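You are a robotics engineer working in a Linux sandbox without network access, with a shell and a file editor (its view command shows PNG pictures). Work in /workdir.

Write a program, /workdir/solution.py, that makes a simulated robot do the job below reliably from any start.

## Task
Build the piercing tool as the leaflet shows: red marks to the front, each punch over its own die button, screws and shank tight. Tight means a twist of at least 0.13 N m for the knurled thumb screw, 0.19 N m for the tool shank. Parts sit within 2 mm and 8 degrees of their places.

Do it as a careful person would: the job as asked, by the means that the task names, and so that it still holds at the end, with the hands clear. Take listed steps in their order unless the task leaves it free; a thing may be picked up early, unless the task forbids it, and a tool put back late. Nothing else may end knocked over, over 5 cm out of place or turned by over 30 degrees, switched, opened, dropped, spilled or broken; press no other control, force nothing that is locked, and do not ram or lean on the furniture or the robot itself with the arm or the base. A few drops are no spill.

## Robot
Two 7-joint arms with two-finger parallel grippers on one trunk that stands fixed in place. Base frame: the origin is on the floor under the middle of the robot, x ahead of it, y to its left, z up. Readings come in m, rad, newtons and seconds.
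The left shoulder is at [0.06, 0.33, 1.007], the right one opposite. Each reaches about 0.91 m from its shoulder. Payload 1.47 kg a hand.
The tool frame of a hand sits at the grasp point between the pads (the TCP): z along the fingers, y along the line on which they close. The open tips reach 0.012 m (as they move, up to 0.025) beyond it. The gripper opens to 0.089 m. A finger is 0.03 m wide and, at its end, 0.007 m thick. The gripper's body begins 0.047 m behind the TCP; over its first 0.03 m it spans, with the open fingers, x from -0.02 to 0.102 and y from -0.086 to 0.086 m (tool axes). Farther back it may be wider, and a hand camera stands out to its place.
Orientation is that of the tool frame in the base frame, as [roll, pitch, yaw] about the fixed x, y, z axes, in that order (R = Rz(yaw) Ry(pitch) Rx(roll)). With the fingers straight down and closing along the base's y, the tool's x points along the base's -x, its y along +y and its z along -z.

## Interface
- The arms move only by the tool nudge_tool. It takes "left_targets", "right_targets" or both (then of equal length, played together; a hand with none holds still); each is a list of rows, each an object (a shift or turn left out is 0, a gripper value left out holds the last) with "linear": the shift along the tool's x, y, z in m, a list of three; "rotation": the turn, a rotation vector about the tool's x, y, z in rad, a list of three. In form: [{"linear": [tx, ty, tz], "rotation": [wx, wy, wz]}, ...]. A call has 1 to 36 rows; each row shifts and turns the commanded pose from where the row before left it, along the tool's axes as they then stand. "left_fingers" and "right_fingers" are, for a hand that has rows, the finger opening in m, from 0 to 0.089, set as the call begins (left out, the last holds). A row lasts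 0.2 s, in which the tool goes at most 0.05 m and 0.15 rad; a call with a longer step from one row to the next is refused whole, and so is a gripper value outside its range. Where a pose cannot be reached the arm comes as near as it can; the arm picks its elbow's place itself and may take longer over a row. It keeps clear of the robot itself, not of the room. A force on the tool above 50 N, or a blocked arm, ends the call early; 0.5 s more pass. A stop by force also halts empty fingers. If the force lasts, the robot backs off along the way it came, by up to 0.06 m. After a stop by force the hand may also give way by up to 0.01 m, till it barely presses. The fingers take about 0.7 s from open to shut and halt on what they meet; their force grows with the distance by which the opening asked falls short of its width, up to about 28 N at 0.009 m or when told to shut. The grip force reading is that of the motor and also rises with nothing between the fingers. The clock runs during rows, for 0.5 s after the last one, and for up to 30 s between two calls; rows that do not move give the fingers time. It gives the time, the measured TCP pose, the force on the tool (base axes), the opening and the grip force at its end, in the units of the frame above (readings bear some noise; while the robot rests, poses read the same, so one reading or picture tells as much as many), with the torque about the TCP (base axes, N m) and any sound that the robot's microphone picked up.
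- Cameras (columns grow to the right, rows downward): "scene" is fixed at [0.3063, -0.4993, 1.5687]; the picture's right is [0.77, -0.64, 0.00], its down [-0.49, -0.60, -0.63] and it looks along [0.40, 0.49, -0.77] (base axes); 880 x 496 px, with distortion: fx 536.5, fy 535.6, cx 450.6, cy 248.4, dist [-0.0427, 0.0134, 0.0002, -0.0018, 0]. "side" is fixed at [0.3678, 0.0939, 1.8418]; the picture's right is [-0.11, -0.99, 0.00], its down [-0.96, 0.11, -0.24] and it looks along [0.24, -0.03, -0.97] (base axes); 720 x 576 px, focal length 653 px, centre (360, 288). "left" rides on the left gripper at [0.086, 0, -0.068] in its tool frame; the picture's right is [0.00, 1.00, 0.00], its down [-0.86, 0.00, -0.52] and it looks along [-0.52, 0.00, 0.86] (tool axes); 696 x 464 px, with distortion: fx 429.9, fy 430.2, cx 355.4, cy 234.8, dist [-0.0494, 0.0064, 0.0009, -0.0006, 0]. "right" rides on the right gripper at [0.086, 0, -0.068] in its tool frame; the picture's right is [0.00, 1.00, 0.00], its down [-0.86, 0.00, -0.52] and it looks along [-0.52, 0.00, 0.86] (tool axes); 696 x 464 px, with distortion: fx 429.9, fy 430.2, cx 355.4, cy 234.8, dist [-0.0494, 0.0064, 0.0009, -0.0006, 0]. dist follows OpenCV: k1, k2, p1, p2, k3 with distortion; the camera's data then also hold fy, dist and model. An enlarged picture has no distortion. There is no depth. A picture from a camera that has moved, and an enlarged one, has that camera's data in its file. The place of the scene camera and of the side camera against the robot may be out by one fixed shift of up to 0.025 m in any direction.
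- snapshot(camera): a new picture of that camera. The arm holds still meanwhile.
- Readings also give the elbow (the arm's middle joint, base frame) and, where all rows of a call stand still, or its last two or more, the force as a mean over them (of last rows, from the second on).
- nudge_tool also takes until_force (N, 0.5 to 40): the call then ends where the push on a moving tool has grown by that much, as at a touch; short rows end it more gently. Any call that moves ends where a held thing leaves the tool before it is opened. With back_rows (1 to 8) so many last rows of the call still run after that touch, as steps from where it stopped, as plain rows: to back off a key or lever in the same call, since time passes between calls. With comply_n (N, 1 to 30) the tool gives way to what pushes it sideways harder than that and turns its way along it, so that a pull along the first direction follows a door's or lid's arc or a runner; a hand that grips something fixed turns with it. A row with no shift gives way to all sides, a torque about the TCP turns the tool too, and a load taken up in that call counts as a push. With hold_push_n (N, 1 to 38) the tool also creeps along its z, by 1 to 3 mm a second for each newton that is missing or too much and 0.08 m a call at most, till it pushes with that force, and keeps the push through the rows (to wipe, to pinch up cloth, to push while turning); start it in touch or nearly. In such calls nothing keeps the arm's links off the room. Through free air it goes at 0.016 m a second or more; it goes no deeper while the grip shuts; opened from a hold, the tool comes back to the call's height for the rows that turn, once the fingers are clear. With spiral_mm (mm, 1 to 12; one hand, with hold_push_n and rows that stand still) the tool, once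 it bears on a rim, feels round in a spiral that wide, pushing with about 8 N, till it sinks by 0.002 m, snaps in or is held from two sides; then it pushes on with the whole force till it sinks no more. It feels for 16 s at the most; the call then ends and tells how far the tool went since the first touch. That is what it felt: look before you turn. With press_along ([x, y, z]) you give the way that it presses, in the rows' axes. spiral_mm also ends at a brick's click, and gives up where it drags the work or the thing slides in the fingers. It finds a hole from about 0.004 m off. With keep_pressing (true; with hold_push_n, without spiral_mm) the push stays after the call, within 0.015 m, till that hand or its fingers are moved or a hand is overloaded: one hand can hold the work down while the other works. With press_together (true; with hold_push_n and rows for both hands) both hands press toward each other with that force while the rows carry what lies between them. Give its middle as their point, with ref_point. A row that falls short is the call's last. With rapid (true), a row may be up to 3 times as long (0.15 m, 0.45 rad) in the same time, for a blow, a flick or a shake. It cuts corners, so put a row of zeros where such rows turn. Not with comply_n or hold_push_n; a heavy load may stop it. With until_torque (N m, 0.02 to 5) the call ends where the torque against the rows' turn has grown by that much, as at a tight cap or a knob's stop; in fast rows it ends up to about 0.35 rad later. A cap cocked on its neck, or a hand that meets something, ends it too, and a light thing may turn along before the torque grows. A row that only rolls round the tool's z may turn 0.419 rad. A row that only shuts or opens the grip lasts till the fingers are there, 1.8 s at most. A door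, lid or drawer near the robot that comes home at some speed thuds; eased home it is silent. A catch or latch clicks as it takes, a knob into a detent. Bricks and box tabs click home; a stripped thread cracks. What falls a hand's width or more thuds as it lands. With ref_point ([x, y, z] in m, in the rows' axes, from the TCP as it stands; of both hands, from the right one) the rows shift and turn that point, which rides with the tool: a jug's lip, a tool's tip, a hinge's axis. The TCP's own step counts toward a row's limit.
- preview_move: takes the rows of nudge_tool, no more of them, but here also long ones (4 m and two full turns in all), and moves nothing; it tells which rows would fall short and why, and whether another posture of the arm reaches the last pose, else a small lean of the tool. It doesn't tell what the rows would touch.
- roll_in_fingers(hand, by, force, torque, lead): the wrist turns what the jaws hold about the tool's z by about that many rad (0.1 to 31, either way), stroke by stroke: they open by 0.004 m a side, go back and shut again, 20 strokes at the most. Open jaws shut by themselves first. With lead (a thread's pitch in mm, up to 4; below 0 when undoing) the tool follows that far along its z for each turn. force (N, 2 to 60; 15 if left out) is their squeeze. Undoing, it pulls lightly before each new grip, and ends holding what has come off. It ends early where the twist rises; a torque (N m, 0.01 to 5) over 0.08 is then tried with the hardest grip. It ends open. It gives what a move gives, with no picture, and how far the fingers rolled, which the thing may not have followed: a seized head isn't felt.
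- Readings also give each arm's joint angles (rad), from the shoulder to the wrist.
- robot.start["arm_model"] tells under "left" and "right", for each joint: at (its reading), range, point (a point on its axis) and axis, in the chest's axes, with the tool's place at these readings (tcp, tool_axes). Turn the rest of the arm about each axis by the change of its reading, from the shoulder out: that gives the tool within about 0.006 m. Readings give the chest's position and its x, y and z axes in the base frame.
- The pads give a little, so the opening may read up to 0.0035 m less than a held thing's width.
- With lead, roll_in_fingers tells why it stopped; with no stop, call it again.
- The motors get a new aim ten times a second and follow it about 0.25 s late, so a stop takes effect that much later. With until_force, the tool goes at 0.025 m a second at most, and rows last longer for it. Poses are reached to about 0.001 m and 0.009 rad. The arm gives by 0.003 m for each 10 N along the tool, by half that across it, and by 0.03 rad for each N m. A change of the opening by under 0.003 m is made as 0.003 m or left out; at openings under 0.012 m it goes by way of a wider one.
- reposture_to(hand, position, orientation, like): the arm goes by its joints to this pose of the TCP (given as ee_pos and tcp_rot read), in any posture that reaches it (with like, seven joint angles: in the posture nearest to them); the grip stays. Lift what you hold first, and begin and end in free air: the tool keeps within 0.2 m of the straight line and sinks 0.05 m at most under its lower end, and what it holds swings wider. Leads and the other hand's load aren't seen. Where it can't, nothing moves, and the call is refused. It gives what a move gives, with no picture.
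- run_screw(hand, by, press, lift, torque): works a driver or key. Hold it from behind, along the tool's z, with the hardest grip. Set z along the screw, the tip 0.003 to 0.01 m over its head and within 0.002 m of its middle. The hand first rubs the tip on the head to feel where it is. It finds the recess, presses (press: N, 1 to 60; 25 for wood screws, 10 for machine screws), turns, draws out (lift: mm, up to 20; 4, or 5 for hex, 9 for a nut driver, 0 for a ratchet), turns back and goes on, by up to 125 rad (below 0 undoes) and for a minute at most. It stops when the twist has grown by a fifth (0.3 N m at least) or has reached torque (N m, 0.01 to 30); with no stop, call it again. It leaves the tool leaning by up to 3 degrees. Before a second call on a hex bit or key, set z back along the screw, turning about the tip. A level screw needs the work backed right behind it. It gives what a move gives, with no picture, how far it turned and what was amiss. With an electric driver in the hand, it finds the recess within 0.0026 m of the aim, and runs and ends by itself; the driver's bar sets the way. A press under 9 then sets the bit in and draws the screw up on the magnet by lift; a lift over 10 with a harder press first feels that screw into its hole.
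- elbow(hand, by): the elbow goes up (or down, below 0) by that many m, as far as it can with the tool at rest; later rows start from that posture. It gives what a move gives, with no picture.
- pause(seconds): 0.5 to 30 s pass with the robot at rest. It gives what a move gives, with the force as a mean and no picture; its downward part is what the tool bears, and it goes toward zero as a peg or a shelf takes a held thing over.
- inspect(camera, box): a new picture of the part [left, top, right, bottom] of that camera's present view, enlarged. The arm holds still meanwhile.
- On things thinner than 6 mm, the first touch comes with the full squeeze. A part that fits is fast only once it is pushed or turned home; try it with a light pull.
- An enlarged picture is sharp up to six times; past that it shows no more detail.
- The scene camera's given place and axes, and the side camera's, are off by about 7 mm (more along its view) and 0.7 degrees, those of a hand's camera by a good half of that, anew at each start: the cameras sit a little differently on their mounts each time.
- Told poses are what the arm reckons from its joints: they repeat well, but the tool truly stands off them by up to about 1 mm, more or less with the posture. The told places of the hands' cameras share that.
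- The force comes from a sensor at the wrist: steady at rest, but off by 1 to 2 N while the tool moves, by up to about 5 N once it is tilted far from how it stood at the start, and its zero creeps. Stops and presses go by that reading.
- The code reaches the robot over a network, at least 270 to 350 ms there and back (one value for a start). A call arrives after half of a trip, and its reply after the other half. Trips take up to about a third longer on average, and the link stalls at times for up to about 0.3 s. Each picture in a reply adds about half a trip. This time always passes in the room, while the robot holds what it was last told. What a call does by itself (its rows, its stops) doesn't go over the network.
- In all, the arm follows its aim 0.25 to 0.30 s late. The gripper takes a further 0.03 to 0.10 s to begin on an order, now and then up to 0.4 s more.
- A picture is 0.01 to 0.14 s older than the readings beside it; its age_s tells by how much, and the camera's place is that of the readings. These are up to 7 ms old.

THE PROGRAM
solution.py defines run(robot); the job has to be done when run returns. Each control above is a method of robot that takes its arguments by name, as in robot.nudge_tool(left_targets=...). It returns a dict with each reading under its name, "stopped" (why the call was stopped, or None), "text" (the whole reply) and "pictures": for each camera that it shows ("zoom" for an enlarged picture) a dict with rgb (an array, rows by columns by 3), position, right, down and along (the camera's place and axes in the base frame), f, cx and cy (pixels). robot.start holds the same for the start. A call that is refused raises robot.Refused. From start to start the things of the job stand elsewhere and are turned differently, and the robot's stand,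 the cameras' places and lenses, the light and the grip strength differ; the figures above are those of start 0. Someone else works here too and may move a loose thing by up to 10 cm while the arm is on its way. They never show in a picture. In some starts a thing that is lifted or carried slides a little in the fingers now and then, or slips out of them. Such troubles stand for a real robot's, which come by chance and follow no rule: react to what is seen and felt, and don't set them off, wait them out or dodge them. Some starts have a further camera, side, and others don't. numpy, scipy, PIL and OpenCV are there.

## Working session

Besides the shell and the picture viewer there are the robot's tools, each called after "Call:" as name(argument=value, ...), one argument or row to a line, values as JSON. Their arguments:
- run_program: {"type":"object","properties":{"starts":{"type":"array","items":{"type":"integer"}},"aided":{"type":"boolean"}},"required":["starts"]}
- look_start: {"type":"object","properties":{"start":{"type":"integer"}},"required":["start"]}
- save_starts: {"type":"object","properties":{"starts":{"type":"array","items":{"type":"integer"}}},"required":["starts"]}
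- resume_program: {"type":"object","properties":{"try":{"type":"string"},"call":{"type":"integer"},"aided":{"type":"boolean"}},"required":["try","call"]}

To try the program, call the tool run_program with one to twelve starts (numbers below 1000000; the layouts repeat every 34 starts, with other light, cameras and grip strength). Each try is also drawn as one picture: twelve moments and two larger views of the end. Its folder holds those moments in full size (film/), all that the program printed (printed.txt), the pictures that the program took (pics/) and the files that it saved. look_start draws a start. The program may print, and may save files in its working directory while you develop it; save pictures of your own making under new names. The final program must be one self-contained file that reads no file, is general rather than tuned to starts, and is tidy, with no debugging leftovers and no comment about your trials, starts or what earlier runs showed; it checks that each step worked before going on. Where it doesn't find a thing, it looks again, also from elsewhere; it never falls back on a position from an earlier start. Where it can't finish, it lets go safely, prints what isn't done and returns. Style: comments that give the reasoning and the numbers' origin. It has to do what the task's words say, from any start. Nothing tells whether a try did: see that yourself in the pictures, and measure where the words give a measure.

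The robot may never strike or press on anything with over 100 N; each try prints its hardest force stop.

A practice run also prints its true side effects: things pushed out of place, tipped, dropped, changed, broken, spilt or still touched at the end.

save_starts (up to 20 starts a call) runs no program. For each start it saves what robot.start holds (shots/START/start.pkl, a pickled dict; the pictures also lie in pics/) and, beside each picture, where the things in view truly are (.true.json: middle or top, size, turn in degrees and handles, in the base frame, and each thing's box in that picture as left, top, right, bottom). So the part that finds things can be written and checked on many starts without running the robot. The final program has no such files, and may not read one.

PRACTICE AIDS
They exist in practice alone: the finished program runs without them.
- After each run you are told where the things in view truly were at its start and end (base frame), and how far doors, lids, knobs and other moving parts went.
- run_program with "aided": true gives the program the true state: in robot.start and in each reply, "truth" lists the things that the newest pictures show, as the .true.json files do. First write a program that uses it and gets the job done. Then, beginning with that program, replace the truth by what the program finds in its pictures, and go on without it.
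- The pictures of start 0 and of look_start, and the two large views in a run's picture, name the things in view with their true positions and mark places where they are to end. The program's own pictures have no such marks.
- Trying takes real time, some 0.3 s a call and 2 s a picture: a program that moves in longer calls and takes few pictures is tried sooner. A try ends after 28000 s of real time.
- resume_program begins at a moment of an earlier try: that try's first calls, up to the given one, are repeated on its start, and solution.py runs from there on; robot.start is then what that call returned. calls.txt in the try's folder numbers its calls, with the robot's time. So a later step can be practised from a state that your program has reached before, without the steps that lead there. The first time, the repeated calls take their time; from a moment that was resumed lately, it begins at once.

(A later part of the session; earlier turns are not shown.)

```bash
cd /workdir; cp -r src dev/src_060; cat src/a_geometry.py src/b_parts.py
```

```text
from collections import namedtuple
from contextlib import suppress
from copy import copy
from itertools import islice, product

import cv2
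import numpy as np
from scipy import fft, ndimage
from scipy.optimize import least_squares
from scipy.spatial.transform import Rotation

MM = 0.001
DEG = np.pi / 180
EX, EY, EZ = np.eye(3)


class Trouble(Exception):
    """A step did not work out as planned."""


# ---------------------------------------------------------------- geometry
# A pose is a 4 x 4 matrix; stacks of poses have leading axes.

def turn(vector):
    return Rotation.from_rotvec(vector).as_matrix()


def turn_vector(matrix):
    return Rotation.from_matrix(matrix).as_rotvec()


def pose(place=(0, 0, 0), axes=np.eye(3)):
    place, axes = np.asarray(place, float), np.asarray(axes, float)
    result = np.zeros(np.broadcast_shapes(place.shape[:-1], axes.shape[:-2]) + (4, 4))
    result[..., :3, :3], result[..., :3, 3], result[..., 3, 3] = axes, place, 1
    return result


def at_mm(x=0, y=0, z=0, yaw=0):
    return pose(np.array([x, y, z]) * MM, turn(EZ * yaw))


def inverse(frame):
    axes = np.swapaxes(frame[..., :3, :3], -1, -2)
    return pose(-(axes @ frame[..., :3, 3:])[..., 0], axes)


def carry(frame, points):
    """Points given in a frame, in the coordinates that the frame is given in."""
    return np.asarray(points) @ frame[:3, :3].T + frame[:3, 3]


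def shifted(frame, shift):
    result = frame.copy()
    result[..., :3, 3] += shift
    return result


def turned_about(frame, point, vector):
    axes = turn(vector)
    return pose(point - axes @ point, axes) @ frame


def unit(vectors):
    return vectors / (np.linalg.norm(vectors, axis=-1, keepdims=True) + 1e-12)


def wrap(angle, period=2 * np.pi):
    return (angle + period / 2) % period - period / 2


def yaw_of(frame):
    return np.arctan2(frame[..., 1, 0], frame[..., 0, 0])


def tilt_of(frame):
    return np.arccos(np.clip(frame[..., 2, 2], -1, 1))


def on_floor(frame, height):
    """The level pose under a frame, at that height."""
    return pose([*frame[:2, 3], height], turn(yaw_of(frame) * EZ))


def changed(frame, change):
    """A pose shifted along and turned about its own axes by six numbers."""
    return frame @ pose(change[:3], turn(change[3:]))


def difference(one, other):
    """The six numbers that change one pose into the other."""
    step = inverse(one) @ other
    return np.r_[step[:3, 3], turn_vector(step[:3, :3])]


def spread_in(frame, doubt):
    """Doubts along and about the axes that a frame is given in, as a covariance in its own."""
    back = inverse(frame)
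    axes = back[:3, :3]
    adjoint = np.block([[axes, np.cross(back[:3, 3], axes.T).T], [np.zeros((3, 3)), axes]])
    return adjoint @ np.diag(np.square(doubt)) @ adjoint.T


def spread_about(frame, point, doubt):
    """The same for doubts about a point of the frame's own."""
    return spread_in(shifted(frame, -carry(frame, point)), doubt)


def apart(one, other):
    """Distance and angle between two poses."""
    return np.linalg.norm(difference(one, other).reshape(2, 3), axis=1)


def leaning(azimuth, lean):
    """Tool axes with the fingers down, leaning toward azimuth, the camera on that side."""
    azimuth, lean = np.broadcast_arrays(azimuth, lean)
    out = np.stack([np.cos(azimuth), np.sin(azimuth), 0 * azimuth], -1)
    cos, sin = np.cos(lean)[..., None], np.sin(lean)[..., None]
    x, z = cos * out + sin * EZ, sin * out - cos * EZ
    return np.stack([x, np.cross(z, x), z], -1)


class Solid:
    """A box, or a cylinder about its z, for clearances and lines of sight."""

    def __init__(self, frame, half, round_=False):
        self.frame, self.half, self.round = frame, np.asarray(half, float), round_

    def moved(self, frame):
        return Solid(frame @ self.frame, self.half, self.round)

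    def distance(self, points):
        local = np.abs((points - self.frame[:3, 3]) @ self.frame[:3, :3])
        if self.round:
            local = np.stack([np.hypot(local[..., 0], local[..., 1]), local[..., 2]], -1)
        over = local - (self.half[1:] if self.round else self.half)
        return np.linalg.norm(np.maximum(over, 0), axis=-1) + np.minimum(over.max(-1), 0)

    def cut(self, starts, rays, grow=0.0):
        """At what share of their length rays enter and leave the solid, grown by that much."""
        start = (starts - self.frame[:3, 3]) @ self.frame[:3, :3]
        ray = rays @ self.frame[:3, :3] + 1e-9
        half = self.half + grow
        one, other = (-half - start) / ray, (half - start) / ray
        enter, leave = np.minimum(one, other).max(-1), np.maximum(one, other).min(-1)
        if self.round:
            start, ray = start[..., :2], ray[..., :2]
            square = (ray ** 2).sum(-1)
            middle = -(ray * start).sum(-1) / square
            spread = middle ** 2 - ((start ** 2).sum(-1) - half[0] ** 2) / square
            spread = np.where(spread > 0, np.sqrt(np.abs(spread)), -np.inf)
            enter, leave = np.maximum(enter, middle - spread), np.minimum(leave, middle + spread)
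        return enter, leave

    def hides(self, eye, points, grow):
        enter, leave = self.cut(eye, points - eye, grow)
        return np.maximum(enter, 0) < np.minimum(leave, 1)

    def surface(self, spacing):
        """Points all over the solid's surface."""
        least = 3 if self.round else 2
        lines = [np.linspace(-h, h, max(least, int(np.ceil(2 * h / spacing)) + 1)) for h in self.half]
        grid = np.stack(np.meshgrid(*lines, indexing='ij'), -1).reshape(-1, 3)
        grid = grid[(np.abs(grid) > self.half - 1e-9).any(1)]
        if self.round:
            flat = grid[:, :2]
            flat *= (np.abs(flat).max(1) / (np.linalg.norm(flat, axis=1) + 1e-12))[:, None]
        return carry(self.frame, grid)


def box(x, y, z):
    """A box between pairs of limits in mm."""
    limits = np.array([x, y, z], float) * MM
    return Solid(pose(limits.mean(1)), np.abs(limits[:, 1] - limits[:, 0]) / 2)


def post(diameter, z, x=0, y=0):
    """An upright cylinder; measures in mm."""
    half = np.array([diameter, diameter, z[1] - z[0]]) * MM / 2
    return Solid(at_mm(x, y, (z[0] + z[1]) / 2), half, True)


class Relief:
    """The height of all that stands on the table, on a grid of 1 mm.

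    What lies above the relief can be reached, and left again, straight from above.
    """
    CORNER, SIZE = np.array([0.25, -0.75]), np.array([900, 1500])

    def __init__(self, solids, floor):
        heights = np.full(self.SIZE, floor, np.float32)
        for solid in solids:
            middle = solid.frame[:2, 3] - self.CORNER
            extent = np.abs(solid.frame[:2, :3]) @ solid.half
            low, high = np.clip(np.array([middle - extent, middle + extent]) / MM + [[0], [2]],
                                0, self.SIZE).astype(int)
            cells = np.moveaxis(np.mgrid[low[0]:high[0], low[1]:high[1]], 0, -1)
            enter, leave = solid.cut(np.insert(cells * MM + self.CORNER, 2, 0, -1), EZ)
            patch = heights[low[0]:high[0], low[1]:high[1]]
            np.maximum(patch, np.where(enter < leave, leave, floor), out=patch)
        self.widened = {0: heights}

    def ground(self, x, y):
        """The height at these places of what is broad enough to bear a small part."""
        broad = cv2.morphologyEx(self.widened[0], cv2.MORPH_OPEN, np.ones((21, 21)))
        cells = [((value - start) / MM).astype(np.float32) for value, start in zip((x, y), self.CORNER)]
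        return cv2.remap(broad, cells[1], cells[0], cv2.INTER_NEAREST, borderMode=cv2.BORDER_REPLICATE)

    def rise(self, frames, points, clearance):
        """How far each frame must rise for its points to clear all within so many mm sideways."""
        if clearance not in self.widened:
            # A square and a diamond together widen by a regular octagon.
            square = round(0.41 * clearance)
            heights = cv2.dilate(self.widened[0], np.ones((2 * square + 1,) * 2))
            self.widened[clearance] = cv2.dilate(
                heights, cv2.getStructuringElement(cv2.MORPH_CROSS, (3, 3)), iterations=clearance - square)
        grid = (shifted(frames, -np.r_[self.CORNER, 0]).reshape(-1, 4, 4)[:, :3] / MM).astype(np.float32)
        points = np.insert(points, 3, 1, 1).T.astype(np.float32)
        result = np.zeros(len(grid))
        for first in range(0, len(grid), 100):
            x, y, z = np.swapaxes(grid[first:first + 100] @ points, 0, 1)
            under = cv2.remap(self.widened[clearance], y, x, cv2.INTER_NEAREST, borderMode=cv2.BORDER_REPLICATE)
            result[first:first + 100] = (under - z * MM).max(1)
        return result.reshape(frames.shape[:-2])


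# ---------------------------------------------------------------- the parts
# Measures are in mm, taken from enlarged pictures of the parts. In the frame of
# a part x runs to the right and y to the rear as the leaflet shows it; the
# origin is the middle of its underside (of the top face for the base and the tray).

def circle(diameter, x=0, y=0):
    angles = np.linspace(0, 2 * np.pi, 48, endpoint=False)
    return np.stack([np.cos(angles), np.sin(angles)], 1) * diameter / 2 + [x, y]


def chamfered(length, width, chamfer, x=0):
    a, b, c = length / 2, width / 2, chamfer
    half = np.array([[a, c - b], [a, b - c], [a - c, b], [c - a, b]])
    return np.vstack([half, -half]) + [x, 0]


def flatted(diameter, flat, x=0):
    """A circle with a flat at its front, as the die buttons and their seats have."""
    points = circle(diameter, x)
    points[:, 1] = np.maximum(points[:, 1], -flat)
    return points


def profile(kind, play, x=0):
    """The cutting profile of a punch, widened all round by play."""
    corners, radius = {'round': ([[0, 0]], 5), 'oblong': ([[0, 3], [0, -3]], 3),
                       'square': ([[4, 4], [-4, 4], [-4, -4], [4, -4]], 0.5),
                       'triangular': ([[0, 4.3], [-4.2, -3.2], [4.2, -3.2]], 0.8)}[kind]
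    points = (np.array(corners)[:, None] + circle(2 * (radius + play))).reshape(-1, 2)
    return cv2.convexHull(points.astype(np.float32))[:, 0] + np.array([x, 0.0])


def straight_sides(outline):
    """The ends of an outline's straight sides."""
    sides = np.stack([outline, np.roll(outline, 1, 0)], 1)
    return list(sides[np.linalg.norm(sides[:, 0] - sides[:, 1], axis=1) > 4])


def ribbed(diameter, heights, upright):
    """Points and directions of the ribs on a round wall: a knurl's upright ones, or a spring's coils."""
    points = np.vstack([np.insert(circle(diameter)[::2], 2, z, 1) for z in heights]) * MM
    return points, np.tile(EZ, (len(points), 1)) if upright else unit(np.cross(EZ, points))


RED, WARM, GREY, BLUE, BLACK = range(5)


class Shape:
    """What a thing looks like and the room that it takes.

    loops: (outline, height) of level edges, the top one first. walls: (outline, low, high)
    of upright walls, which show their two sides and the near half of their lower edge.
    mark: the middle of the red mark. hue: the colour of its top, and of its walls.
    lines: the ends of short, straight edges on the top, which tell how it is turned.
    grain: ribs, whose direction is known but not their place.
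    """

    def __init__(self, solids, loops, walls=(), mark=None, hue=GREY, lines=(), grain=()):
        self.solids, self.walls, self.hue, self.grain = solids, walls, hue, grain
        self.lines = [np.insert(ends, 2, loops[0][1], 1) * MM for ends in lines]
        self.mark = None if mark is None else (mark + np.outer([-3, 0, 3], EX)) * MM
        points, tangents, index = [], [], []
        for number, (corners, z) in enumerate(list(loops) + [wall[:2] for wall in walls]):
            closed = np.vstack([corners, corners[:1]])
            run = np.r_[0, np.cumsum(np.linalg.norm(np.diff(closed, axis=0), axis=1))]
            # Long outlines are sampled more thinly, so that the holes keep their say.
            count = int(np.clip(run[-1] / 1.5, 24, 130))
            where = (np.arange(count) + 0.5) * run[-1] / count
            on = [np.stack([np.interp(where + ahead, run, closed[:, 0]),
                            np.interp(where + ahead, run, closed[:, 1]), 0 * where + z], 1)
                  for ahead in (0, -0.3, 0.3)]
            points.append(on[0] * MM)
            tangents.append(unit(on[2] - on[1]))
            index.append(np.full(count, number))
        self.points, self.tangents, self.loop = map(np.concatenate, (points, tangents, index))
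        self.under = self.loop >= len(loops)
        self.hull = np.vstack([solid.surface(np.inf) for solid in solids])
        self.skin = np.vstack([solid.surface(8 * MM) for solid in solids])
        self.middle = (self.hull.min(0) + self.hull.max(0)) / 2
        # Points that show its colour: a small part may be seen from any side.
        rim = self.loop == 0
        self.face = (0.3 * self.middle + 0.7 * self.skin if walls else
                     self.points[rim] + 3 * MM * np.cross(EZ, self.tangents[rim]))

    def edges(self, eye):
        """Points, directions and loop numbers of the edges that are turned to the eye."""
        facing = (np.cross(self.tangents, EZ) * (eye - self.points)).sum(1) > 0
        keep = ~self.under | facing | (eye[2] < self.points[:, 2])
        points, tangents, loops = [self.points[keep]], [self.tangents[keep]], [self.loop[keep]]
        for number, (corners, low, high) in enumerate(self.walls):
            sight = (corners - eye[:2] / MM) @ [1, 1j]
            angles = np.angle(sight / sight.mean())
            if np.ptp(angles) < 2:
                heights = np.arange(low + 0.7, high, 1.4)
                for corner in corners[[angles.argmin(), angles.argmax()]]:
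                    points.append((np.r_[corner, 0] + heights[:, None] * EZ) * MM)
                    tangents.append(np.tile(EZ, (len(heights), 1)))
                    loops.append(np.full(len(heights), -1 - number))
        return np.vstack(points), np.vstack(tangents), np.concatenate(loops)


STATIONS = {'round': -43, 'square': -20, 'oblong': 20, 'triangular': 43}
DOWEL_HOLES = [(-31, -19), (49, 19)]
SCREW_HOLES = [(-31, 19), (31, -19)]
PILLARS = [-78, 78]
PILLAR_HEIGHT = 100
BASE_HEIGHT = 22
TRAY_HEIGHT = 24


def plate(length, width, height, chamfer, holes, marked=True, solids=(), loops=(), hue=GREY):
    faces = [(outline, height) for outline in [chamfered(length, width, chamfer)] + holes]
    body = box((-length / 2, length / 2), (-width / 2, width / 2), (0, height))
    return Shape([body, *solids], faces + list(loops),
                 mark=(-47, 2.5 - width / 2, height) if marked else None, hue=hue)


def fixing_holes(dowel=8.7, screw=7):
    return [circle(dowel, *at) for at in DOWEL_HOLES] + [circle(screw, *at) for at in SCREW_HOLES]


def stand(length, width, rail_x, rail_length):
    """A board with two rails, on which plates wait."""
    rails = [box((x - 4, x + 4), (-rail_length / 2, rail_length / 2), (6, 18)) for x in (-rail_x, rail_x)]
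    return Shape([box((-length / 2, length / 2), (-width / 2, width / 2), (0, 6))] + rails,
                 [(chamfered(length, width, 4), 6)]
                 + [(chamfered(8, rail_length, 0.1, x), 18) for x in (-rail_x, rail_x)], hue=WARM)


BASE = Shape(
    [box((-100, 100), (-50, 50), (-BASE_HEIGHT, 0)), box((-122, 122), (-12, 12), (-BASE_HEIGHT, -6))]
    + [post(14, (0, PILLAR_HEIGHT), x) for x in PILLARS],
    [(outline, 0) for outline in [chamfered(200, 100, 8)] + fixing_holes(8.2, 6.7) + [circle(14, x) for x in PILLARS]]
    + [(circle(10.2, x), PILLAR_HEIGHT) for x in PILLARS], mark=(-47, -47.5, 0))
PACKING = plate(116, 56, 6, 2, fixing_holes(8.8, 7.1) + [circle(13.5, x) for x in STATIONS.values()])
DIE = plate(116, 56, 13, 2, fixing_holes() + [flatted(18.7, 7.3, x) for x in STATIONS.values()])
STRIPPER = plate(116, 56, 12, 2, fixing_holes() + [profile(k, 0.75, x) for k, x in STATIONS.items()],
                 hue=WARM)
HOLDER = plate(190, 46, 12, 6,
               [circle(14.5, x) for x in PILLARS] + [profile(k, 0.3, x) for k, x in STATIONS.items()],
               solids=[post(10, (12, 34))], loops=[(circle(9), 34)])
BACKING = plate(190, 36, 8, 6, [circle(15.3, x) for x in PILLARS] + [circle(11.4)], marked=False)
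RACK = stand(116, 336, 39, 326)
STAND = stand(120, 60, 41, 46)

DOWEL = Shape([post(8, (2, 45)), post(6, (0, 47))], [(circle(6), 47), (circle(8), 45), (circle(6), 0)],
              [(circle(8), 2, 45)])
SCREW = Shape([post(19.3, (36, 52)), post(6, (0, 36))], [(circle(19.3), 52)],
              [(circle(19.3), 36, 52), (circle(6), 1.5, 36)], hue=BLACK)
# The top coil shows its outline at the middle of the wire, which stands 2.5 mm higher.
SPRING = Shape([post(25.6, (0, 53.5)), post(1, (53.5, 56), -10), post(1, (53.5, 56), 10)],
               [(circle(25.6), 53.5), (circle(16), 53.5)], [(circle(25.6), 2.5, 53.5)],
               hue=WARM, grain=[ribbed(25.6, range(5, 55, 5), False)])
# Its lower end is knurled and has the threaded hole.
SHANK = Shape([post(25, (0, 38.5)), post(21, (38.5, 42))], [(circle(21), 42), (circle(10), 0)],
              [(circle(25), 0, 11), (circle(25), 11, 38.5)], grain=[ribbed(25, range(2, 11, 2), True)])
COLOURS = dict(zip(STATIONS, (GREY, WARM, BLUE, BLACK)))
# A button's lower end is stepped.
BUTTONS = {kind: Shape([post(17.4, (1.5, 13), y=0.3), post(14, (0, 13))],
                       [(flatted(17.8, 6.9), 13), (profile(kind, 0.5), 13),
                        (flatted(16.2, 6.1), 0), (profile(kind, 0.7), 0)], [(flatted(18, 7), 1.5, 13)],
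                       hue=hue, lines=[[(-4.8, -6.9), (4.8, -6.9)]] + straight_sides(profile(kind, 0.6)))
           for kind, hue in COLOURS.items()}
PUNCHES = {kind: Shape([post(15.9, (44, 51.2)), post(6, (0, 44)), post(14.4, (51.2, 52))],
                       [(circle(14.4), 52), (circle(15.9), 51.2)],
                       [(circle(15.9), 44, 51.2), (profile(kind, 0), 1.5, 44)], hue=hue)
           for kind, hue in COLOURS.items()}

# Where the small parts wait on the tray; the long ones stand 18 mm deep in holes.
COLUMNS = [-75, -25, 25, 75]
TRAY_PLACES = {
    **{f'{kind} die button': (x, -110, 0) for kind, x in zip(STATIONS, COLUMNS)},
    **{f'{kind} punch': (x, -50, -18) for kind, x in zip(STATIONS, COLUMNS)},
    'left dowel pin': (-75, 5, -18), 'right dowel pin': (-25, 5, -18),
    'left thumb screw': (25, 5, -18), 'right thumb screw': (75, 5, -18),
    'left die spring': (-75, 65, 0), 'right die spring': (-17, 65, 0), 'tool shank': (40, 65, 0)}
TRAY = Shape([box((-100, 100), (-140, 140), (-TRAY_HEIGHT, 0))], [(chamfered(200, 280, 4), 0)])
# The leaflet is known by its foot; it leans back by 29 degrees.
LEAFLET = Shape([box((-225, 225), (0, 100), (0, 310)).moved(pose(axes=turn(-29 * DEG * EX)))],
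                [(np.array([[-213, 0], [213, 0]]), 0)])
LEAFLET.face = np.linspace([-0.213, 0.008, 0], [0.213, 0.008, 0], 40)


# ---------------------------------------------------------------- the hand
OPEN = 0.089


def tip_reach(gap):
    """How far the fingertips are beyond the TCP: they swing on links of 55 mm."""
    return (np.sqrt(55 ** 2 - (gap / MM / 2 - 9) ** 2) - 30) * MM


def finger_solids(gap):
    """The fingers and their links in the tool's frame, as the other hand's camera shows them."""
    inner, tip = gap / MM / 2, tip_reach(gap) / MM
    elbow = 59 + 0.38 * (gap / MM - 18) - inner
    pieces = [(15.2, (-0.2, 3), (-42, 0.3)), (16.3, (2, 7), (-42, -1)), (10, (7, 14), (-42, -4)),
              (9, (14, 20), (-45, -22)), (15, (2, 18), (-65, -37)), (8, (14, 32), (-68, -45)),
              (8, (30, elbow), (-90, -55))]
    return [box((-x, x), side * np.add(y, inner), np.add(z, tip)) for x, y, z in pieces for side in (-1, 1)]


# The two edges of each open pad that the hand camera sees against the room, in a
# frame between the pads with y toward the tips.
PADS = Shape([box((-15, 15), (-19, 19), (z, 1.06 * z)) for z in (-44.45, 44.45)],
             [(np.array(edge), z) for z in (-44.45, 44.45) for edge in ([[-15, 2], [-15, 16]], [[-12, 19], [12, 19]])])
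PADS_ON_TOOL = pose(EZ * (tip_reach(OPEN) - 19 * MM), turn(EX * np.pi / 2))
# The gripper's body, its plug, the camera and the wrist, whose knuckle may stand to any side.
HAND_BODY = [box((-23, 31), (-53, 53), (-75, -44)), box((-38, 38), (-53, 53), (-150, -75)),
             box((-59, -30), (-19, 19), (-118, -76)), box((68, 106), (-15, 15), (-110, -60)),
             post(100, (-200, -150)), post(240, (-295, -200))]
BODY_POINTS = np.vstack([solid.surface(22 * MM if solid.round else 11 * MM) for solid in HAND_BODY])


def hand_points(*gaps):
    """Points all over the hand, closer together than the thinnest obstacle, with the fingers at each gap."""
    return np.vstack([BODY_POINTS] + [solid.surface(7 * MM) for gap in gaps for solid in finger_solids(gap)])
```

```bash
cd /workdir; cat src/c_vision.py
```

```text
# ---------------------------------------------------------------- vision
# How far a first guess may be off, along (m) and about (rad) the thing's own axes.
FREE = (0.03, 0.03, 0.03, 0.5, 0.5, 0.5)
LEVEL = (0.03, 0.03, 0.03, 1e-4, 1e-4, 0.5)
# Widths of the search for edges (mm), round by round, from a rough and from a good guess.
SEARCH = (3, 3, 2, 2, 1.4, 1, 0.7, 0.5, 0.35, 0.3, 0.3)
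REFINE = (1, 0.7, 0.5, 0.35, 0.25, 0.2, 0.2)


class View:
    """One picture with the camera that took it."""

    def __init__(self, picture, tool, mount, gap):
        self.tool, self.mount, self.gap = tool, mount, gap
        self.fingers = [solid.moved(tool) for solid in finger_solids(gap)]
        self.focal = np.array([picture['f'], picture.get('fy', picture['f'])])
        self.centre = np.array([picture['cx'], picture['cy']]) - 0.5
        self.lens = picture.get('dist', [0] * 5)
        self.rgb = picture['rgb'].astype(np.float32)
        # Edges are judged on a log scale, so that shade and exposure matter little;
        # the offset keeps the grain of dark areas down.
        self.tone = np.log(cv2.GaussianBlur(self.rgb, (0, 0), 0.8) + 25)

    @property
    def camera(self):
        return self.tool @ self.mount

    def project(self, points):
        local = carry(inverse(self.camera), points)
        x, y = np.moveaxis(local[..., :2] / np.maximum(local[..., 2:], 1e-3), -1, 0)
        k1, k2, p1, p2, k3 = self.lens
        r2 = np.minimum(x * x + y * y, 2)
        scale = 1 + r2 * (k1 + r2 * (k2 + r2 * k3))
        bent = np.stack([x * scale + 2 * p1 * x * y + p2 * (r2 + 2 * x * x),
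                         y * scale + 2 * p2 * x * y + p1 * (r2 + 2 * y * y)], -1)
        return bent * self.focal + self.centre

    def sees(self, points, hidden_by=()):
        """Which points lie in the picture with nothing known in front of them."""
        pixels, eye = self.project(points), self.camera[:3, 3]
        seen = ((pixels > 3) & (pixels < np.array(self.rgb.shape[1::-1]) - 4)).all(-1)
        for solid in hidden_by:
            seen &= ~solid.hides(eye, points, -0.2 * MM)
        return seen

    def colours(self, points):
        return sample(self.rgb, self.project(points)[None])[0]


def sample(image, pixels):
    pixels = pixels.astype(np.float32)
    return cv2.remap(image, pixels[..., 0], pixels[..., 1], cv2.INTER_LINEAR,
                     borderMode=cv2.BORDER_REPLICATE)


def measure_edges(view, shape, frame, blur, hidden_by=()):
    """Look to either side of each visible edge point for the picture's edge.

    Returns the points, the directions across the line of sight in which they were
    searched, the distances to the edges found (m), how plain these are (0 to 1) and
    the loops that the points belong to.
    """
    eye = view.camera[:3, 3]
    points, tangents, loops = shape.edges(carry(inverse(frame), eye))
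    points, tangents = carry(frame, points), tangents @ frame[:3, :3].T
    seen = view.sees(points, [s.moved(frame) for s in shape.solids] + list(hidden_by))
    points, tangents = points[seen], tangents[seen]
    across = unit(np.cross(tangents, points - eye))
    if not len(points):
        return points, across, np.zeros(0), np.zeros(0), loops[seen]
    pixel = np.median(np.linalg.norm(points - eye, axis=1)) / view.focal[0]
    blur = max(blur, pixel)
    step = max(0.7 * pixel, blur / 6)
    offsets = np.arange(-np.ceil(3 * blur / step), np.ceil(3 * blur / step) + 1) * step
    borders = np.r_[offsets - step / 2, offsets[-1] + step / 2]
    lines = points[:, None] + borders[:, None] * across[:, None]
    tones = sum(sample(view.tone, view.project(lines + along * tangents[:, None]))
                for along in np.array([-1, 0, 1]) * max(1.5 * pixel, 0.3 * MM)) / 3
    # Change of tone over about the width of a sharp edge.
    change = np.linalg.norm(np.diff(tones, axis=1), axis=2) * max(1, 2.5 * pixel / step)
    # Peaks count, and a faint edge nearly as much as a strong one beside it.
    crest = (change / (ndimage.maximum_filter1d(change, 5, axis=1) + 1e-9)) ** 4
    plain = crest * change ** 2 / (change ** 2 + 0.15 ** 2)
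    votes = plain * np.exp(-0.5 * (offsets / blur) ** 2)
    found = (votes ** 2 @ offsets) / ((votes ** 2).sum(1) + 1e-12)
    return points, across, found, votes.max(1), loops[seen]


# support: the share of the edge points that were found. surplus: how many more were found than missed.
# spread: the covariance of the pose in its own axes.
Fit = namedtuple('Fit', 'frame support surplus spread')


def fit(views, shape, frame, blurs, doubt=FREE, hidden_by=()):
    """Move a shape till its edges lie on those of the pictures.

    blurs: the widths of the search (mm), round by round. doubt: how far off the first
    guess may be along and about its own axes, or the covariance of that.
    """
    spread = np.diag(np.square(doubt)) if np.ndim(doubt) == 1 else doubt
    result, prior, state = Fit(frame, 0.0, 0.0, spread), np.linalg.inv(spread), np.zeros(6)
    for blur in np.asarray(blurs) * MM:
        measured = [measure_edges(view, shape, frame, blur, view.fingers + list(hidden_by)) for view in views]
        points, across, found, plain, _ = map(np.concatenate, zip(*measured))
        if len(found) < 12:
            break
        rows = np.hstack([across @ frame[:3, :3], np.cross(points - frame[:3, 3], across) @ frame[:3, :3]])
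        change = np.zeros(6)
        for _ in range(4):
            # Neighbouring points share their errors, so each counts as if it were 2 blurs off.
            weight = plain / (1 + ((found - rows @ change) / (0.5 * blur)) ** 2) / (2 * blur) ** 2
            spread = np.linalg.inv((rows.T * weight) @ rows + prior)
            change = spread @ ((rows.T * weight) @ found - prior @ state)
        state += change
        frame = changed(frame, change)
        result = Fit(frame, plain.mean(), (2 * plain - 1).sum(), spread)
    return result


def fit_around(view, shape, frame, doubt, hidden_by):
    """A fine fit from guesses up to 3 mm to any side, since long edges alone would hold a wrong one in place."""
    shifts = [np.array([x, y, 0]) * MM for x, y in product((0, -3, -1.5, 1.5, 3), repeat=2)]
    fits = [fit([view], shape, frame @ pose(shift), SEARCH[4:] + (0.2,), doubt, hidden_by) for shift in shifts]
    # Points are counted, as their share also grows where a wrong shift hides the telling ones.
    # The count varies by about 6 by chance, and only more than that speaks against the first guess.
    return max(fits, key=lambda found: found.surplus + 6 * (found is fits[0]) - apart(frame, found.frame)[0] / MM)


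def turned_to_lines(view, shape, frame):
    """A frame turned about its z till the shape's lines, each averaged along its length, look sharpest."""
    frames = [frame @ at_mm(yaw=yaw) for yaw in np.arange(-15, 15, 0.5) * DEG]
    total = 0
    for start, end in shape.lines:
        across = np.outer(np.arange(-0.6, 0.6, 0.07) * MM, unit(np.cross(EZ, end - start)))
        strip = np.linspace(start, end, 29)[2:-2, None] + across
        tones = np.array([sample(view.tone, view.project(carry(turned, strip))).mean(0) for turned in frames])
        sharpness = (np.diff(tones, axis=1) ** 2).sum((1, 2)) + 1e-9
        total += sharpness / sharpness.mean()
    return frames[np.argmax(total)] if shape.lines else frame


def fit_near(view, shape, frame):
    """The best fit from guesses all round a frame, as a camera may be 10 mm off its place; or None.

    A true fit finds 0.7 to 0.95 of the edges, one that has slipped along the long ones about half.
    """
    if shape is PADS:
        view = copy(view)
        view.fingers = []
    fits = []
    for shift in sorted(product(range(-12, 13, 6), repeat=3), key=np.linalg.norm):
        fits.append(fit([view], shape, frame @ at_mm(*shift), SEARCH, (0.01,) * 3 + (0.02,) * 3))
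        if fits[-1].support > 0.8:
            break
    return max((found for found in fits if found.support > 0.5), key=lambda found: found.support, default=None)


def shift_to_pads(view):
    """The view, with its camera shifted on the tool, in place, till it shows the open pads where they are."""
    pads = view.tool @ PADS_ON_TOOL
    found = fit_near(view, PADS, pads)
    if found:
        view.mount[:3, 3] += (pads - found.frame)[:3, 3] @ view.tool[:3, :3]
    return view


def calibrate(views, base):
    """Find where the camera of these views sits on its tool, in place, and return the base's pose.

    Each view shows the level base from another side, and the open pads at their known
    place. Told poses are off by up to 1 mm and bevels blur the base's size, hence its
    distance, so every sighting is allowed that much for itself.
    """
    mount, sightings = views[0].mount, []
    for view, shape in product(views, (BASE, PADS)):
        found = fit_near(view, shape, base if shape is BASE else view.tool @ PADS_ON_TOOL)
        if found:
            sight = np.r_[carry(inverse(found.frame), view.camera[:3, 3]), 0, 0, 0] * 0.008
            slack = np.diag(np.square([0.5 * MM] * 3 + [DEG, DEG, 0.1 * DEG if shape is BASE else DEG]))
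            weigh = np.linalg.cholesky(np.linalg.inv(found.spread + slack + np.outer(sight, sight))).T
            sightings.append((view.tool, inverse(view.camera) @ found.frame, shape is BASE, weigh))
    if sum(is_base for _, _, is_base, _ in sightings) < 2:
        raise Trouble('the base cannot be made out from close by')

    def poses(state):
        return changed(mount, state[:6]), changed(base, np.insert(state[6:], 3, [0, 0]))

    def misses(state):
        camera, place = poses(state)
        return np.concatenate([state[:6] / np.repeat([5 * MM, DEG], 3)] + [
            weigh @ difference(tool @ camera @ seen, place if is_base else tool @ PADS_ON_TOOL)
            for tool, seen, is_base, weigh in sightings])
    mount[:], base = poses(least_squares(misses, np.zeros(10), loss='soft_l1', x_scale=MM).x)
    return base


def likeness(views, shape, frame, hidden_by=(), least=0.3, lenience=0.5):
    """How well the pictures bear out a shape at a pose, from 0 to 1.

    Every loop counts alike, since the plates differ only in some of their holes. A marked
    plate must show red at its mark. least: the share of the edges that must be in sight.
    lenience: the share of the face that may have another colour than its own.
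    """
    edges, tints = [], {shape.hue: [], RED: []}
    for view in views:
        screens = view.fingers + list(hidden_by)
        edges.append(measure_edges(view, shape, frame, 0.6 * MM, screens)[3:])
        for hue, points in ((shape.hue, shape.face), (RED, shape.mark)):
            if hue is not None and points is not None:
                points = carry(frame, points)
                tints[hue] += list(hues(view.colours(points))[view.sees(points, screens), hue])
    plain, loops = map(np.concatenate, zip(*edges))
    if len(plain) < max(least * (~shape.under).sum(), 12):
        return 0.0
    numbers, counts = np.unique(loops, return_counts=True)
    score = np.average([plain[loops == number].mean() for number in numbers], weights=np.minimum(counts, 16))
    return score * np.prod([min(1, lenience + np.mean(tint)) for tint in tints.values() if tint])


def hues(rgb):
    """How RED, WARM (brass, brown board), GREY, BLUE and BLACK colours are; the green table is none of these."""
    red, green, blue = np.moveaxis(np.log(rgb + 10), -1, 0)
    warm = np.clip((red - blue - 0.3) / 0.2, 0, 1)
    grey = np.clip((0.18 - green + (red + blue) / 2) / 0.1, 0, 1) * (1 - warm)
    return np.clip(np.stack([(red - green - 1.2 * np.abs(green - blue) - 0.2) / 0.3, warm, grey,
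                             (blue - red - 0.35) / 0.2, grey * np.clip((100 - rgb.max(-1)) / 30, 0, 1)], -1), 0, 1)


class Plan:
    """Pictures redrawn as one map of the table, each spot from its steepest view.

    The map is true for what lies at one height, or that far above a relief. around: a
    spot to draw a small, fine map of from one picture, in which slanted sight is allowed for.
    """

    def __init__(self, views, height, relief=None, hidden_by=(), around=None):
        if around is None:
            self.cell, self.sight = 2 * MM, 100 * EZ
            x, y = np.meshgrid(np.arange(420, 1080) * MM, np.arange(-540, 700) * MM)
        else:
            self.cell, self.sight = 0.8 * MM, views[0].camera[:3, 3] - np.r_[around, height]
            x, y = np.meshgrid(*np.add.outer(around, np.arange(-140, 140) * self.cell / 2))
        fine = np.stack([x, y, height + (relief.ground(x, y) if relief else 0 * x)], -1)
        self.points = (fine[::2, ::2] + fine[1::2, 1::2]) / 2
        layers, steepest = np.zeros(self.points.shape[:2] + (7,), np.float32), np.zeros(self.points.shape[:2])
        for view in views:
            # Edges are taken at twice the map's grain, with their direction as a doubled angle.
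            pixels = view.project(fine)
            tone = sample(view.tone, pixels)
            slope = cv2.Sobel(tone, -1, 1, 0) / 4 + 1j * cv2.Sobel(tone, -1, 0, 1) / 4
            edge = (slope ** 2).sum(2)
            edge = edge / (np.abs(edge) + 0.09 ** 2)
            drawn = cv2.resize(np.dstack([edge.real, edge.imag, sample(view.rgb, pixels)]).astype(np.float32),
                               None, fx=0.5, fy=0.5, interpolation=cv2.INTER_AREA)
            steep = unit(view.camera[:3, 3] - self.points)[..., 2]
            better = steep > steepest
            better[better] = view.sees(self.points[better])
            better[better] = view.sees(self.points[better], view.fingers + list(hidden_by))
            steepest[better], layers[better] = steep[better], np.hstack([drawn[better, :2], hues(drawn[better, 2:])])
        layers[..., 2 + RED] = cv2.dilate(layers[..., 2 + RED], np.ones((3, 3)))
        self.size = [2 * fft.next_fast_len(length // 2 + 25, True) for length in steepest.shape]
        self.spectra = fft.rfft2(np.moveaxis(cv2.GaussianBlur(layers, (0, 0), 0.7), 2, 0), self.size)

    def scores(self, shape, frame):
        """How well a shape suits each cell of the map, at a pose that is given from that cell."""
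        def on_map(vectors):
            return vectors[:, :2] - vectors[:, 2:] * self.sight[:2] / self.sight[2]

        def cells(points):
            return np.rint(self.size[::-1] / np.array(2) - on_map(carry(frame, points)) / self.cell).astype(np.int32)

        def dots(points, weights):
            pattern = np.zeros(self.size, np.float32)
            np.add.at(pattern, tuple((cells(points)[:, ::-1] % self.size).T), weights / len(points))
            return pattern
        eye = carry(inverse(frame), self.sight)
        points, tangents = map(np.vstack, zip(shape.edges(eye)[:2], *shape.grain))
        seen = ~np.any([solid.hides(eye, points, -0.2 * MM) for solid in shape.solids], 0)
        ways = on_map(tangents[seen] @ frame[:3, :3].T) @ [1, 1j]
        edge = -np.exp(2j * np.angle(ways)) * np.abs(ways) / np.abs(ways).mean()
        patterns = {0: dots(points[seen], edge.real), 1: dots(points[seen], edge.imag)}
        if shape.walls:
            # A small part has its colour all over, and what is round it has not; but much else is grey.
            body = np.zeros(self.size, np.uint8)
            for corners, *heights in shape.walls:
                ends = np.vstack([np.insert(corners, 2, z, 1) for z in heights]) * MM
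                cv2.fillConvexPoly(body, cv2.convexHull(cells(ends)), 1)
            ring = cv2.dilate(body, np.ones((3, 3)), iterations=round(4 * MM / self.cell)) - body
            patterns[2 + shape.hue] = np.float32(0.4 * (shape.hue != GREY) * (body / body.sum() - ring / ring.sum()))
        else:
            patterns[2 + shape.hue] = dots(shape.face, 0.3)
        if shape.mark is not None:
            patterns[2 + RED] = dots(shape.mark, 0.15)
        scores = fft.irfft2(sum(self.spectra[layer] * fft.rfft2(patterns[layer]) for layer in patterns), self.size)
        return fft.ifftshift(scores)[:self.points.shape[0], :self.points.shape[1]]


def matches(plans, shape, yaws, count, posture=None):
    """The likeliest poses of a shape on maps of one area. posture: from the map, which else cuts its top."""
    posture = pose(-shape.points[0] * EZ) if posture is None else posture
    found, best = [], []
    for frame in pose(axes=turn(np.outer(yaws * DEG, EZ))) @ posture:
        scores = sum(plan.scores(shape, frame) for plan in plans)
        for _ in range(max(3, count // 3)):
            _, score, _, cell = cv2.minMaxLoc(scores)
            cv2.circle(scores, cell, 8, -9, -1)
            found.append((score, shifted(frame, plans[0].points[cell[1], cell[0]])))
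    for _, frame in sorted(found, key=lambda match: -match[0]):
        if len(best) < count and all(np.any(apart(frame, other) > (5 * plans[0].cell, 20 * DEG)) for other in best):
            best.append(frame)
    return best
```

```bash
cd /workdir; cat src/d_arm.py
```

```text
# ---------------------------------------------------------------- the arms
# From robot.start["arm_model"]: stretched, the wrist is 0.649 m from the shoulder;
# it sits 0.247 m behind the TCP and 0.076 m beside the tool's axis.
STRETCH, WRIST_BACK, WRIST_ASIDE = 0.649, 0.2468, 0.076
# The elbow joint reads 0.40 rad when the arm is straight.
STRETCHED_ELBOW = 0.5
# A fence stands along the table's left edge, this far left of the base. Elbow and wrist
# bulge 0.1 m from their joints.
FENCE, BULGE = 0.52, 0.11
# Balls (x, y, z, radius) round the wrist's knuckle, the camera, and the open fingers and their links.
OUTLINE = np.array([(0, 0, -240, 70), (86, 0, -85, 35), (0, 60, -60, 40), (0, -60, -60, 40),
                    (0, 45, 10, 25), (0, -45, 10, 25)]) * MM
# A row at full pace, within the limits of 0.05 m and 0.15 rad even on a slope.
STEP, SWING = 36 * MM, 0.13
# The arm makes a small step as 1 mm or 0.009 rad or not at all, so it ends up to two
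# thirds of that off its aim.
DEAD_BAND = np.repeat([0.65 * MM, 0.006], 3)


def eased(rows):
    """Shares of a way, row by row; a gentle start and end keep what is held from sliding."""
    speeds = np.ones(int(np.ceil(rows - 1e-6)))
    if rows > 1:
        speeds = np.r_[0.35, 0.7, speeds[2:], 0.7, 0.35]
    return np.cumsum(speeds) / max(speeds.sum(), 1)


def split_spin(axes):
    """Tool axes as a turn about the vertical and the lean that is left over."""
    way = np.cross(-EZ, axes[:, 2])
    lean = unit(way) * np.arctan2(np.linalg.norm(way), -axes[2, 2])
    spin = yaw_of(turn(-lean) @ axes)
    return spin, turn(-spin * EZ) @ lean


class Arm:
    """One arm with its gripper and hand camera."""

    def __init__(self, robot, name):
        self.robot, self.name = robot, name
        start = robot.start
        model, chest = start['arm_model'][name], pose(start['chest position'], np.transpose(start['chest axes']))
        self.pivots, self.pivot_axes = carry(chest, model['point']), model['axis'] @ chest[:3, :3].T
        self.model_tool = chest @ pose(model['tcp'], np.transpose(model['tool_axes']))
        self.model_joints, self.ranges = np.array(model['at']), np.transpose(model['range'])
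        self.shoulder = self.pivots[0]
        self.side = np.sign(self.shoulder[1])
        # bias: from the readings to the poses that come with pictures. shift: from those to the
        # places that both arms go by. load: the width of what is held.
        self.bias, self.shift, self.load = np.zeros(6), np.zeros(3), None
        self.read(start)
        self.aim, self.parked = self.tool, False
        # How far off their known poses this arm has last seen things, by name: it errs by about 1 mm.
        self.offsets = {}
        # The poses at which it has set out to take the present part.
        self.tried = []
        self.park = pose([0.42, self.shoulder[1], 1.04], leaning(0., 15 * DEG))
        # The y of the fence; till the base is found, it may be right beside the robot.
        self.fence = abs(self.shoulder[1]) + BULGE + 20 * MM
        picture = start['pictures'][name]
        self.size = np.array(picture['rgb'].shape[1::-1])
        self.told_mount = inverse(self.tool) @ self.told_camera(picture)
        self.mount, self.lacks = self.told_mount.copy(), []
        self.wide_view = View(picture, self.tool, self.mount, self.gap)

    def read(self, reply):
        def value(key):
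            return np.array(reply[f'{self.name}_{key}'])
        axes = Rotation.from_euler('xyz', value('tcp_rot')).as_matrix()
        self.tool = changed(pose(value('ee_pos') + self.shift, axes), self.bias)
        self.force, self.torque = value('wrist_force'), value('ft_torque')
        self.gap, self.joints = float(value('finger_gap')), value('joint angles')
        self.stopped = reply['stopped']

    # ---- looking

    @staticmethod
    def told_camera(picture):
        axes = np.stack([picture['right'], picture['down'], picture['along']], 1)
        return pose(picture['position'], Rotation.from_matrix(axes).as_matrix())

    def look(self, points=None, margin=8 * MM):
        """A picture, enlarged to these points if any are given."""
        frame = None
        if points is not None:
            self.wide_view.tool = self.tool
            pixels = self.wide_view.project(points)
            near = np.linalg.norm(points - self.wide_view.camera[:3, 3], axis=1).min()
            half = np.ptp(pixels, axis=0) / 2 + margin / near * self.wide_view.focal
            share = max((2 * half / self.size).max(), 1 / 6)
            if share < 0.9:
                half = share * self.size / 2
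                middle = np.clip((pixels.min(0) + pixels.max(0)) / 2, half, self.size - half)
                frame = [int(v) for v in np.r_[middle - half, middle + half]]
        reply = self.robot.inspect(camera=self.name, box=frame) if frame else self.robot.snapshot(camera=self.name)
        picture = reply['pictures']['zoom' if frame else self.name]
        # The camera's told place is steadier than the reading of the tool, and newer.
        tool = shifted(self.told_camera(picture) @ inverse(self.told_mount), self.shift)
        self.lacks.append(difference(tool, self.tool) - self.bias)
        self.bias += 0.5 * np.clip(difference(self.tool, tool), -DEAD_BAND, DEAD_BAND)
        self.tool = tool
        return View(picture, tool, self.mount, self.gap)

    def trim(self, views):
        """Make the tool poses that come with pictures agree with the readings, in these views too."""
        lack = np.median(self.lacks, axis=0)
        self.told_mount, self.bias = inverse(changed(pose(), lack)) @ self.told_mount, np.zeros(6)
        for view in views:
            view.tool = changed(view.tool, lack)

    def align(self, shift, views):
        """Shift all poses of this arm from now on, and those of these views."""
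        self.shift, self.tool, self.aim = shift, shifted(self.tool, shift), shifted(self.aim, shift)
        for view in views:
            view.tool = shifted(view.tool, shift)

    def viewpoint(self, target, distance, swing=0.0, lean=31 * DEG):
        """The tool pose that aims the camera at target; with a lean of 31 degrees it looks straight down."""
        axes = leaning(self.bearing(target) + swing, lean)
        return pose(target - axes @ (self.mount[:3, 3] + distance * self.mount[:3, 2]), axes)

    # ---- reach

    def bearing(self, place):
        way = np.asarray(place) - self.shoulder
        return np.arctan2(way[..., 1], way[..., 0])

    def wrist(self, tools):
        """About where the wrist is at these tool poses: beside the tool's axis, on the shoulder's side."""
        z = tools[..., :3, 2]
        knuckle = tools[..., :3, 3] - WRIST_BACK * z
        return knuckle + WRIST_ASIDE * unit(np.cross(z, np.cross(self.shoulder - knuckle, z)))

    def spare_reach(self, tools):
        """How much farther the wrist could go than these tool poses need."""
        return STRETCH - np.linalg.norm(self.wrist(tools) - self.shoulder, axis=-1)

    def fence_room(self, tools):
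        """How far the wrist and the hand keep from the fence at these tool poses."""
        hand = tools[..., 1, :3] @ OUTLINE[:, :3].T + tools[..., 1, 3:] + OUTLINE[:, 3]
        return self.fence - np.maximum(hand.max(-1), self.wrist(tools)[..., 1] + BULGE)

    def twist(self, tools):
        """About what the last joint reads at these poses; it ends at 175 degrees."""
        z = tools[..., :3, 2]
        way = tools[..., :3, 3] - WRIST_BACK * z - self.shoulder
        return np.arctan2(-(way * tools[..., :3, 1]).sum(-1), (way * tools[..., :3, 0]).sum(-1))

    def kinematics(self, joints):
        """The tool's pose at these joint angles, how it moves with each of them, and the joints' places."""
        turns = turn(self.pivot_axes * (joints - self.model_joints)[:, None])
        links = pose(self.pivots - (turns @ self.pivots[..., None])[..., 0], turns)
        for number in range(1, 7):
            links[number] = links[number - 1] @ links[number]
        tool = links[6] @ self.model_tool
        axes = (links[:, :3, :3] @ self.pivot_axes[..., None])[..., 0]
        pivots = (links[:, :3, :3] @ self.pivots[..., None])[..., 0] + links[:, :3, 3]
        return tool, np.hstack([np.cross(axes, tool[:3, 3] - pivots), axes]).T, pivots

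    def rehearse(self, poses):
        """The joint angles after these poses and the worst lag behind them; None if they will not do.

        The arm follows a path with the least motion of its joints, and so does this.
        """
        joints, lag = self.joints, 0
        leftmost = max(self.fence - BULGE, self.kinematics(joints)[2][3:5, 1].max() + 5 * MM)
        for goal in list(poses) + [poses[-1]] * 2:
            for share in (0.3, 0.5, 1, 1):
                tool, jacobian, pivots = self.kinematics(joints)
                miss = np.r_[goal[:3, 3] - tool[:3, 3], turn_vector(goal[:3, :3] @ tool[:3, :3].T)]
                joints = joints + share * jacobian.T @ np.linalg.solve(jacobian @ jacobian.T + 1e-3 * np.eye(6), miss)
            lag = max(lag, np.abs(miss).max())
            if lag > 0.05 or joints[3] < STRETCHED_ELBOW or pivots[3:5, 1].max() > leftmost or np.any(
                    (joints < self.ranges[0] + 0.05) | (joints > self.ranges[1] - 0.05)):
                return None
        return (joints, lag) if np.abs(miss).max() < 2 * MM else None

    # ---- moving

    def between(self, start, goal, sway=0.0, retreat=0.0):
        """The way to goal as a function of its share, and the rows that it takes at full pace.

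        The tool turns the way round that keeps off the last joint's end. Midway it is
        tipped sideways by sway and drawn toward the shoulder by retreat.
        """
        (spin0, lean0), (spin1, lean1) = split_spin(start[:3, :3]), split_spin(goal[:3, :3])
        bearing0, bearing1 = self.bearing(start[:3, 3]), self.bearing(goal[:3, 3])
        spin = wrap(spin1 - bearing1) - wrap(spin0 - bearing0) + bearing1 - bearing0
        way, outward = goal[:3, 3] - start[:3, 3], turn(EZ * (bearing0 + bearing1) / 2)[:, 0]

        def poses(shares):
            shares, bulge = shares[:, None], np.sin(np.pi * shares)[:, None]
            axes = turn((spin0 + shares * spin) * EZ) @ turn(lean0 + shares * (lean1 - lean0))
            return pose(start[:3, 3] + shares * way - retreat * bulge * outward,
                        turn(sway * bulge * outward) @ axes @ leaning(0., 0.))
        tenths = poses(np.linspace(0, 1, 11))
        steps = inverse(tenths[:-1]) @ tenths[1:]
        return poses, 10 * max(np.linalg.norm(steps[:, :3, 3], axis=1).max() / STEP,
                               np.linalg.norm(turn_vector(steps[:, :3, :3]), axis=1).max() / SWING)

    def path(self, start, goal, pace=1.0):
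        poses, rows = self.between(start, goal)
        return list(poses(eased(rows / pace)))

    def path_over(self, goal, relief, points, *detour):
        """Up, across and down to goal, no higher than these points of the tool need to clear the relief."""
        poses, rows = self.between(self.aim, goal, *detour)
        shares = np.r_[0, eased(rows)]
        close = np.interp(np.arange(3 * len(shares) - 2) / 3, np.arange(len(shares)), shares)
        checked, path = poses(close), poses(shares)
        least = checked[:, 2, 3] + relief.rise(checked, points, 12) + 12 * MM
        heights = np.maximum(path[:, 2, 3], ndimage.maximum_filter1d(least, 5, mode='nearest')[::3])
        # No dips, and no slope that a row cannot take.
        heights = np.minimum(np.maximum.accumulate(heights), np.maximum.accumulate(heights[::-1])[::-1])
        count = np.arange(len(heights))
        path[:, 2, 3] = (heights - 0.8 * STEP * np.abs(count - count[:, None])).max(1)
        return self.path(self.aim, path[0]) + list(path[1:]) + self.path(path[-1], goal)

    def route(self, goal, relief, points, sink=0.0):
        """A path over the relief that leaves the arm in a plain posture, fit to sink that far; or None.

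        At a lean of about 45 degrees the hand is in line with the forearm. Passing close
        by that spins the wrist, which then lags or ends up flipped, at a cost in reach;
        a sway on the way keeps clear of it or picks the side to pass on.
        """
        best, least = None, np.inf
        for retreat, sway in product((0, 0.06, 0.14), np.array([0, -8, 8, -16, 16, -24, 24, -34, 34]) * DEG):
            if least < 0.6 + 20 * retreat:
                break
            path = self.path_over(goal, relief, points, sway, retreat) + [goal]
            joints, lag = self.rehearse(path + self.path(goal, shifted(goal, -EZ * sink))) or (np.zeros(7), np.inf)
            flipped = max(-joints[5], 0) * abs(joints[4])
            cost = 0.2 * (joints[2] ** 2 + joints[4] ** 2) + flipped + 150 * lag + abs(sway)
            if cost < least:
                best, least = path, cost
        return best

    def follow(self, poses, fingers=None, **options):
        """Run through these poses. Returns why the move ended early, if it did."""
        if fingers is not None:
            options[self.name + '_fingers'] = float(np.clip(fingers, 0, OPEN))
        for first in range(0, len(poses), 36):
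            rows = []
            for goal in poses[first:first + 36]:
                step = inverse(self.aim) @ goal
                rows.append({'linear': step[:3, 3].tolist(),
                             'rotation': turn_vector(step[:3, :3]).tolist()})
                self.aim = goal
            self.read(self.robot.nudge_tool(**{self.name + '_targets': rows}, **options))
            # Rows are relative, so the aim is only a belief, which each reading improves.
            lack = 0.6 * difference(self.tool, self.aim) * (not self.stopped)
            self.aim = changed(self.tool, np.clip(lack, -DEAD_BAND, DEAD_BAND))
            if self.load and self.gap < self.load - 4 * MM:
                self.load = None
                raise Trouble('it slipped out of the fingers')
            if self.stopped:
                break
        return self.stopped

    def move(self, goal, pace=1.0, **options):
        """Go straight to goal; a last row that stands still lets the arm catch up."""
        return self.follow(self.path(self.aim, goal, pace) + [goal], **options)

    def lift(self, height, **options):
        return self.move(shifted(self.aim, EZ * height), **options)

    def settle(self, goal, points, within, is_free):
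        """Bring these points of the tool over their places at goal, more closely than the dead band.

        Where in the band a longer move ends is a matter of chance, so the tool steps
        aside, where it is free to, and comes back till the readings are right.
        """
        self.move(goal)
        for attempt in range(12):
            miss = np.abs(carry(self.tool, points) - carry(goal, points))
            if np.hypot(*miss[:, :2].T).max() < within * (1 + attempt / 6) and miss[:, 2].mean() < 1.5 * MM:
                break
            aside = shifted(goal, turn(2.4 * attempt * EZ) @ [7 * MM, 0, 5 * MM])
            self.follow([aside if is_free(aside) else goal, goal, goal])

    def set_fingers(self, gap):
        return self.follow([self.aim], fingers=gap)

    def straighten(self):
        """Go to the parking pose by the joints, into the plain posture with the elbow up."""
        self.read(self.robot.reposture_to(
            hand=self.name, position=(self.park[:3, 3] - self.shift).tolist(),
            orientation=Rotation.from_matrix(self.park[:3, :3]).as_euler('xyz').tolist(),
            like=[-0.15, -0.6, 0, 2.4, 0, 1, 0]))
        self.aim, self.parked = self.park, True

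    def tidy(self):
        """Undo the sideways drift of the elbow, which every move adds to."""
        if self.parked and np.abs(self.joints[[0, 2, 4]]).max() > 0.6:
            self.straighten()
        elif abs(self.joints[2]) > 0.4 and self.joints[1] > 0.3:
            self.read(self.robot.elbow(hand=self.name, by=0.3))
```

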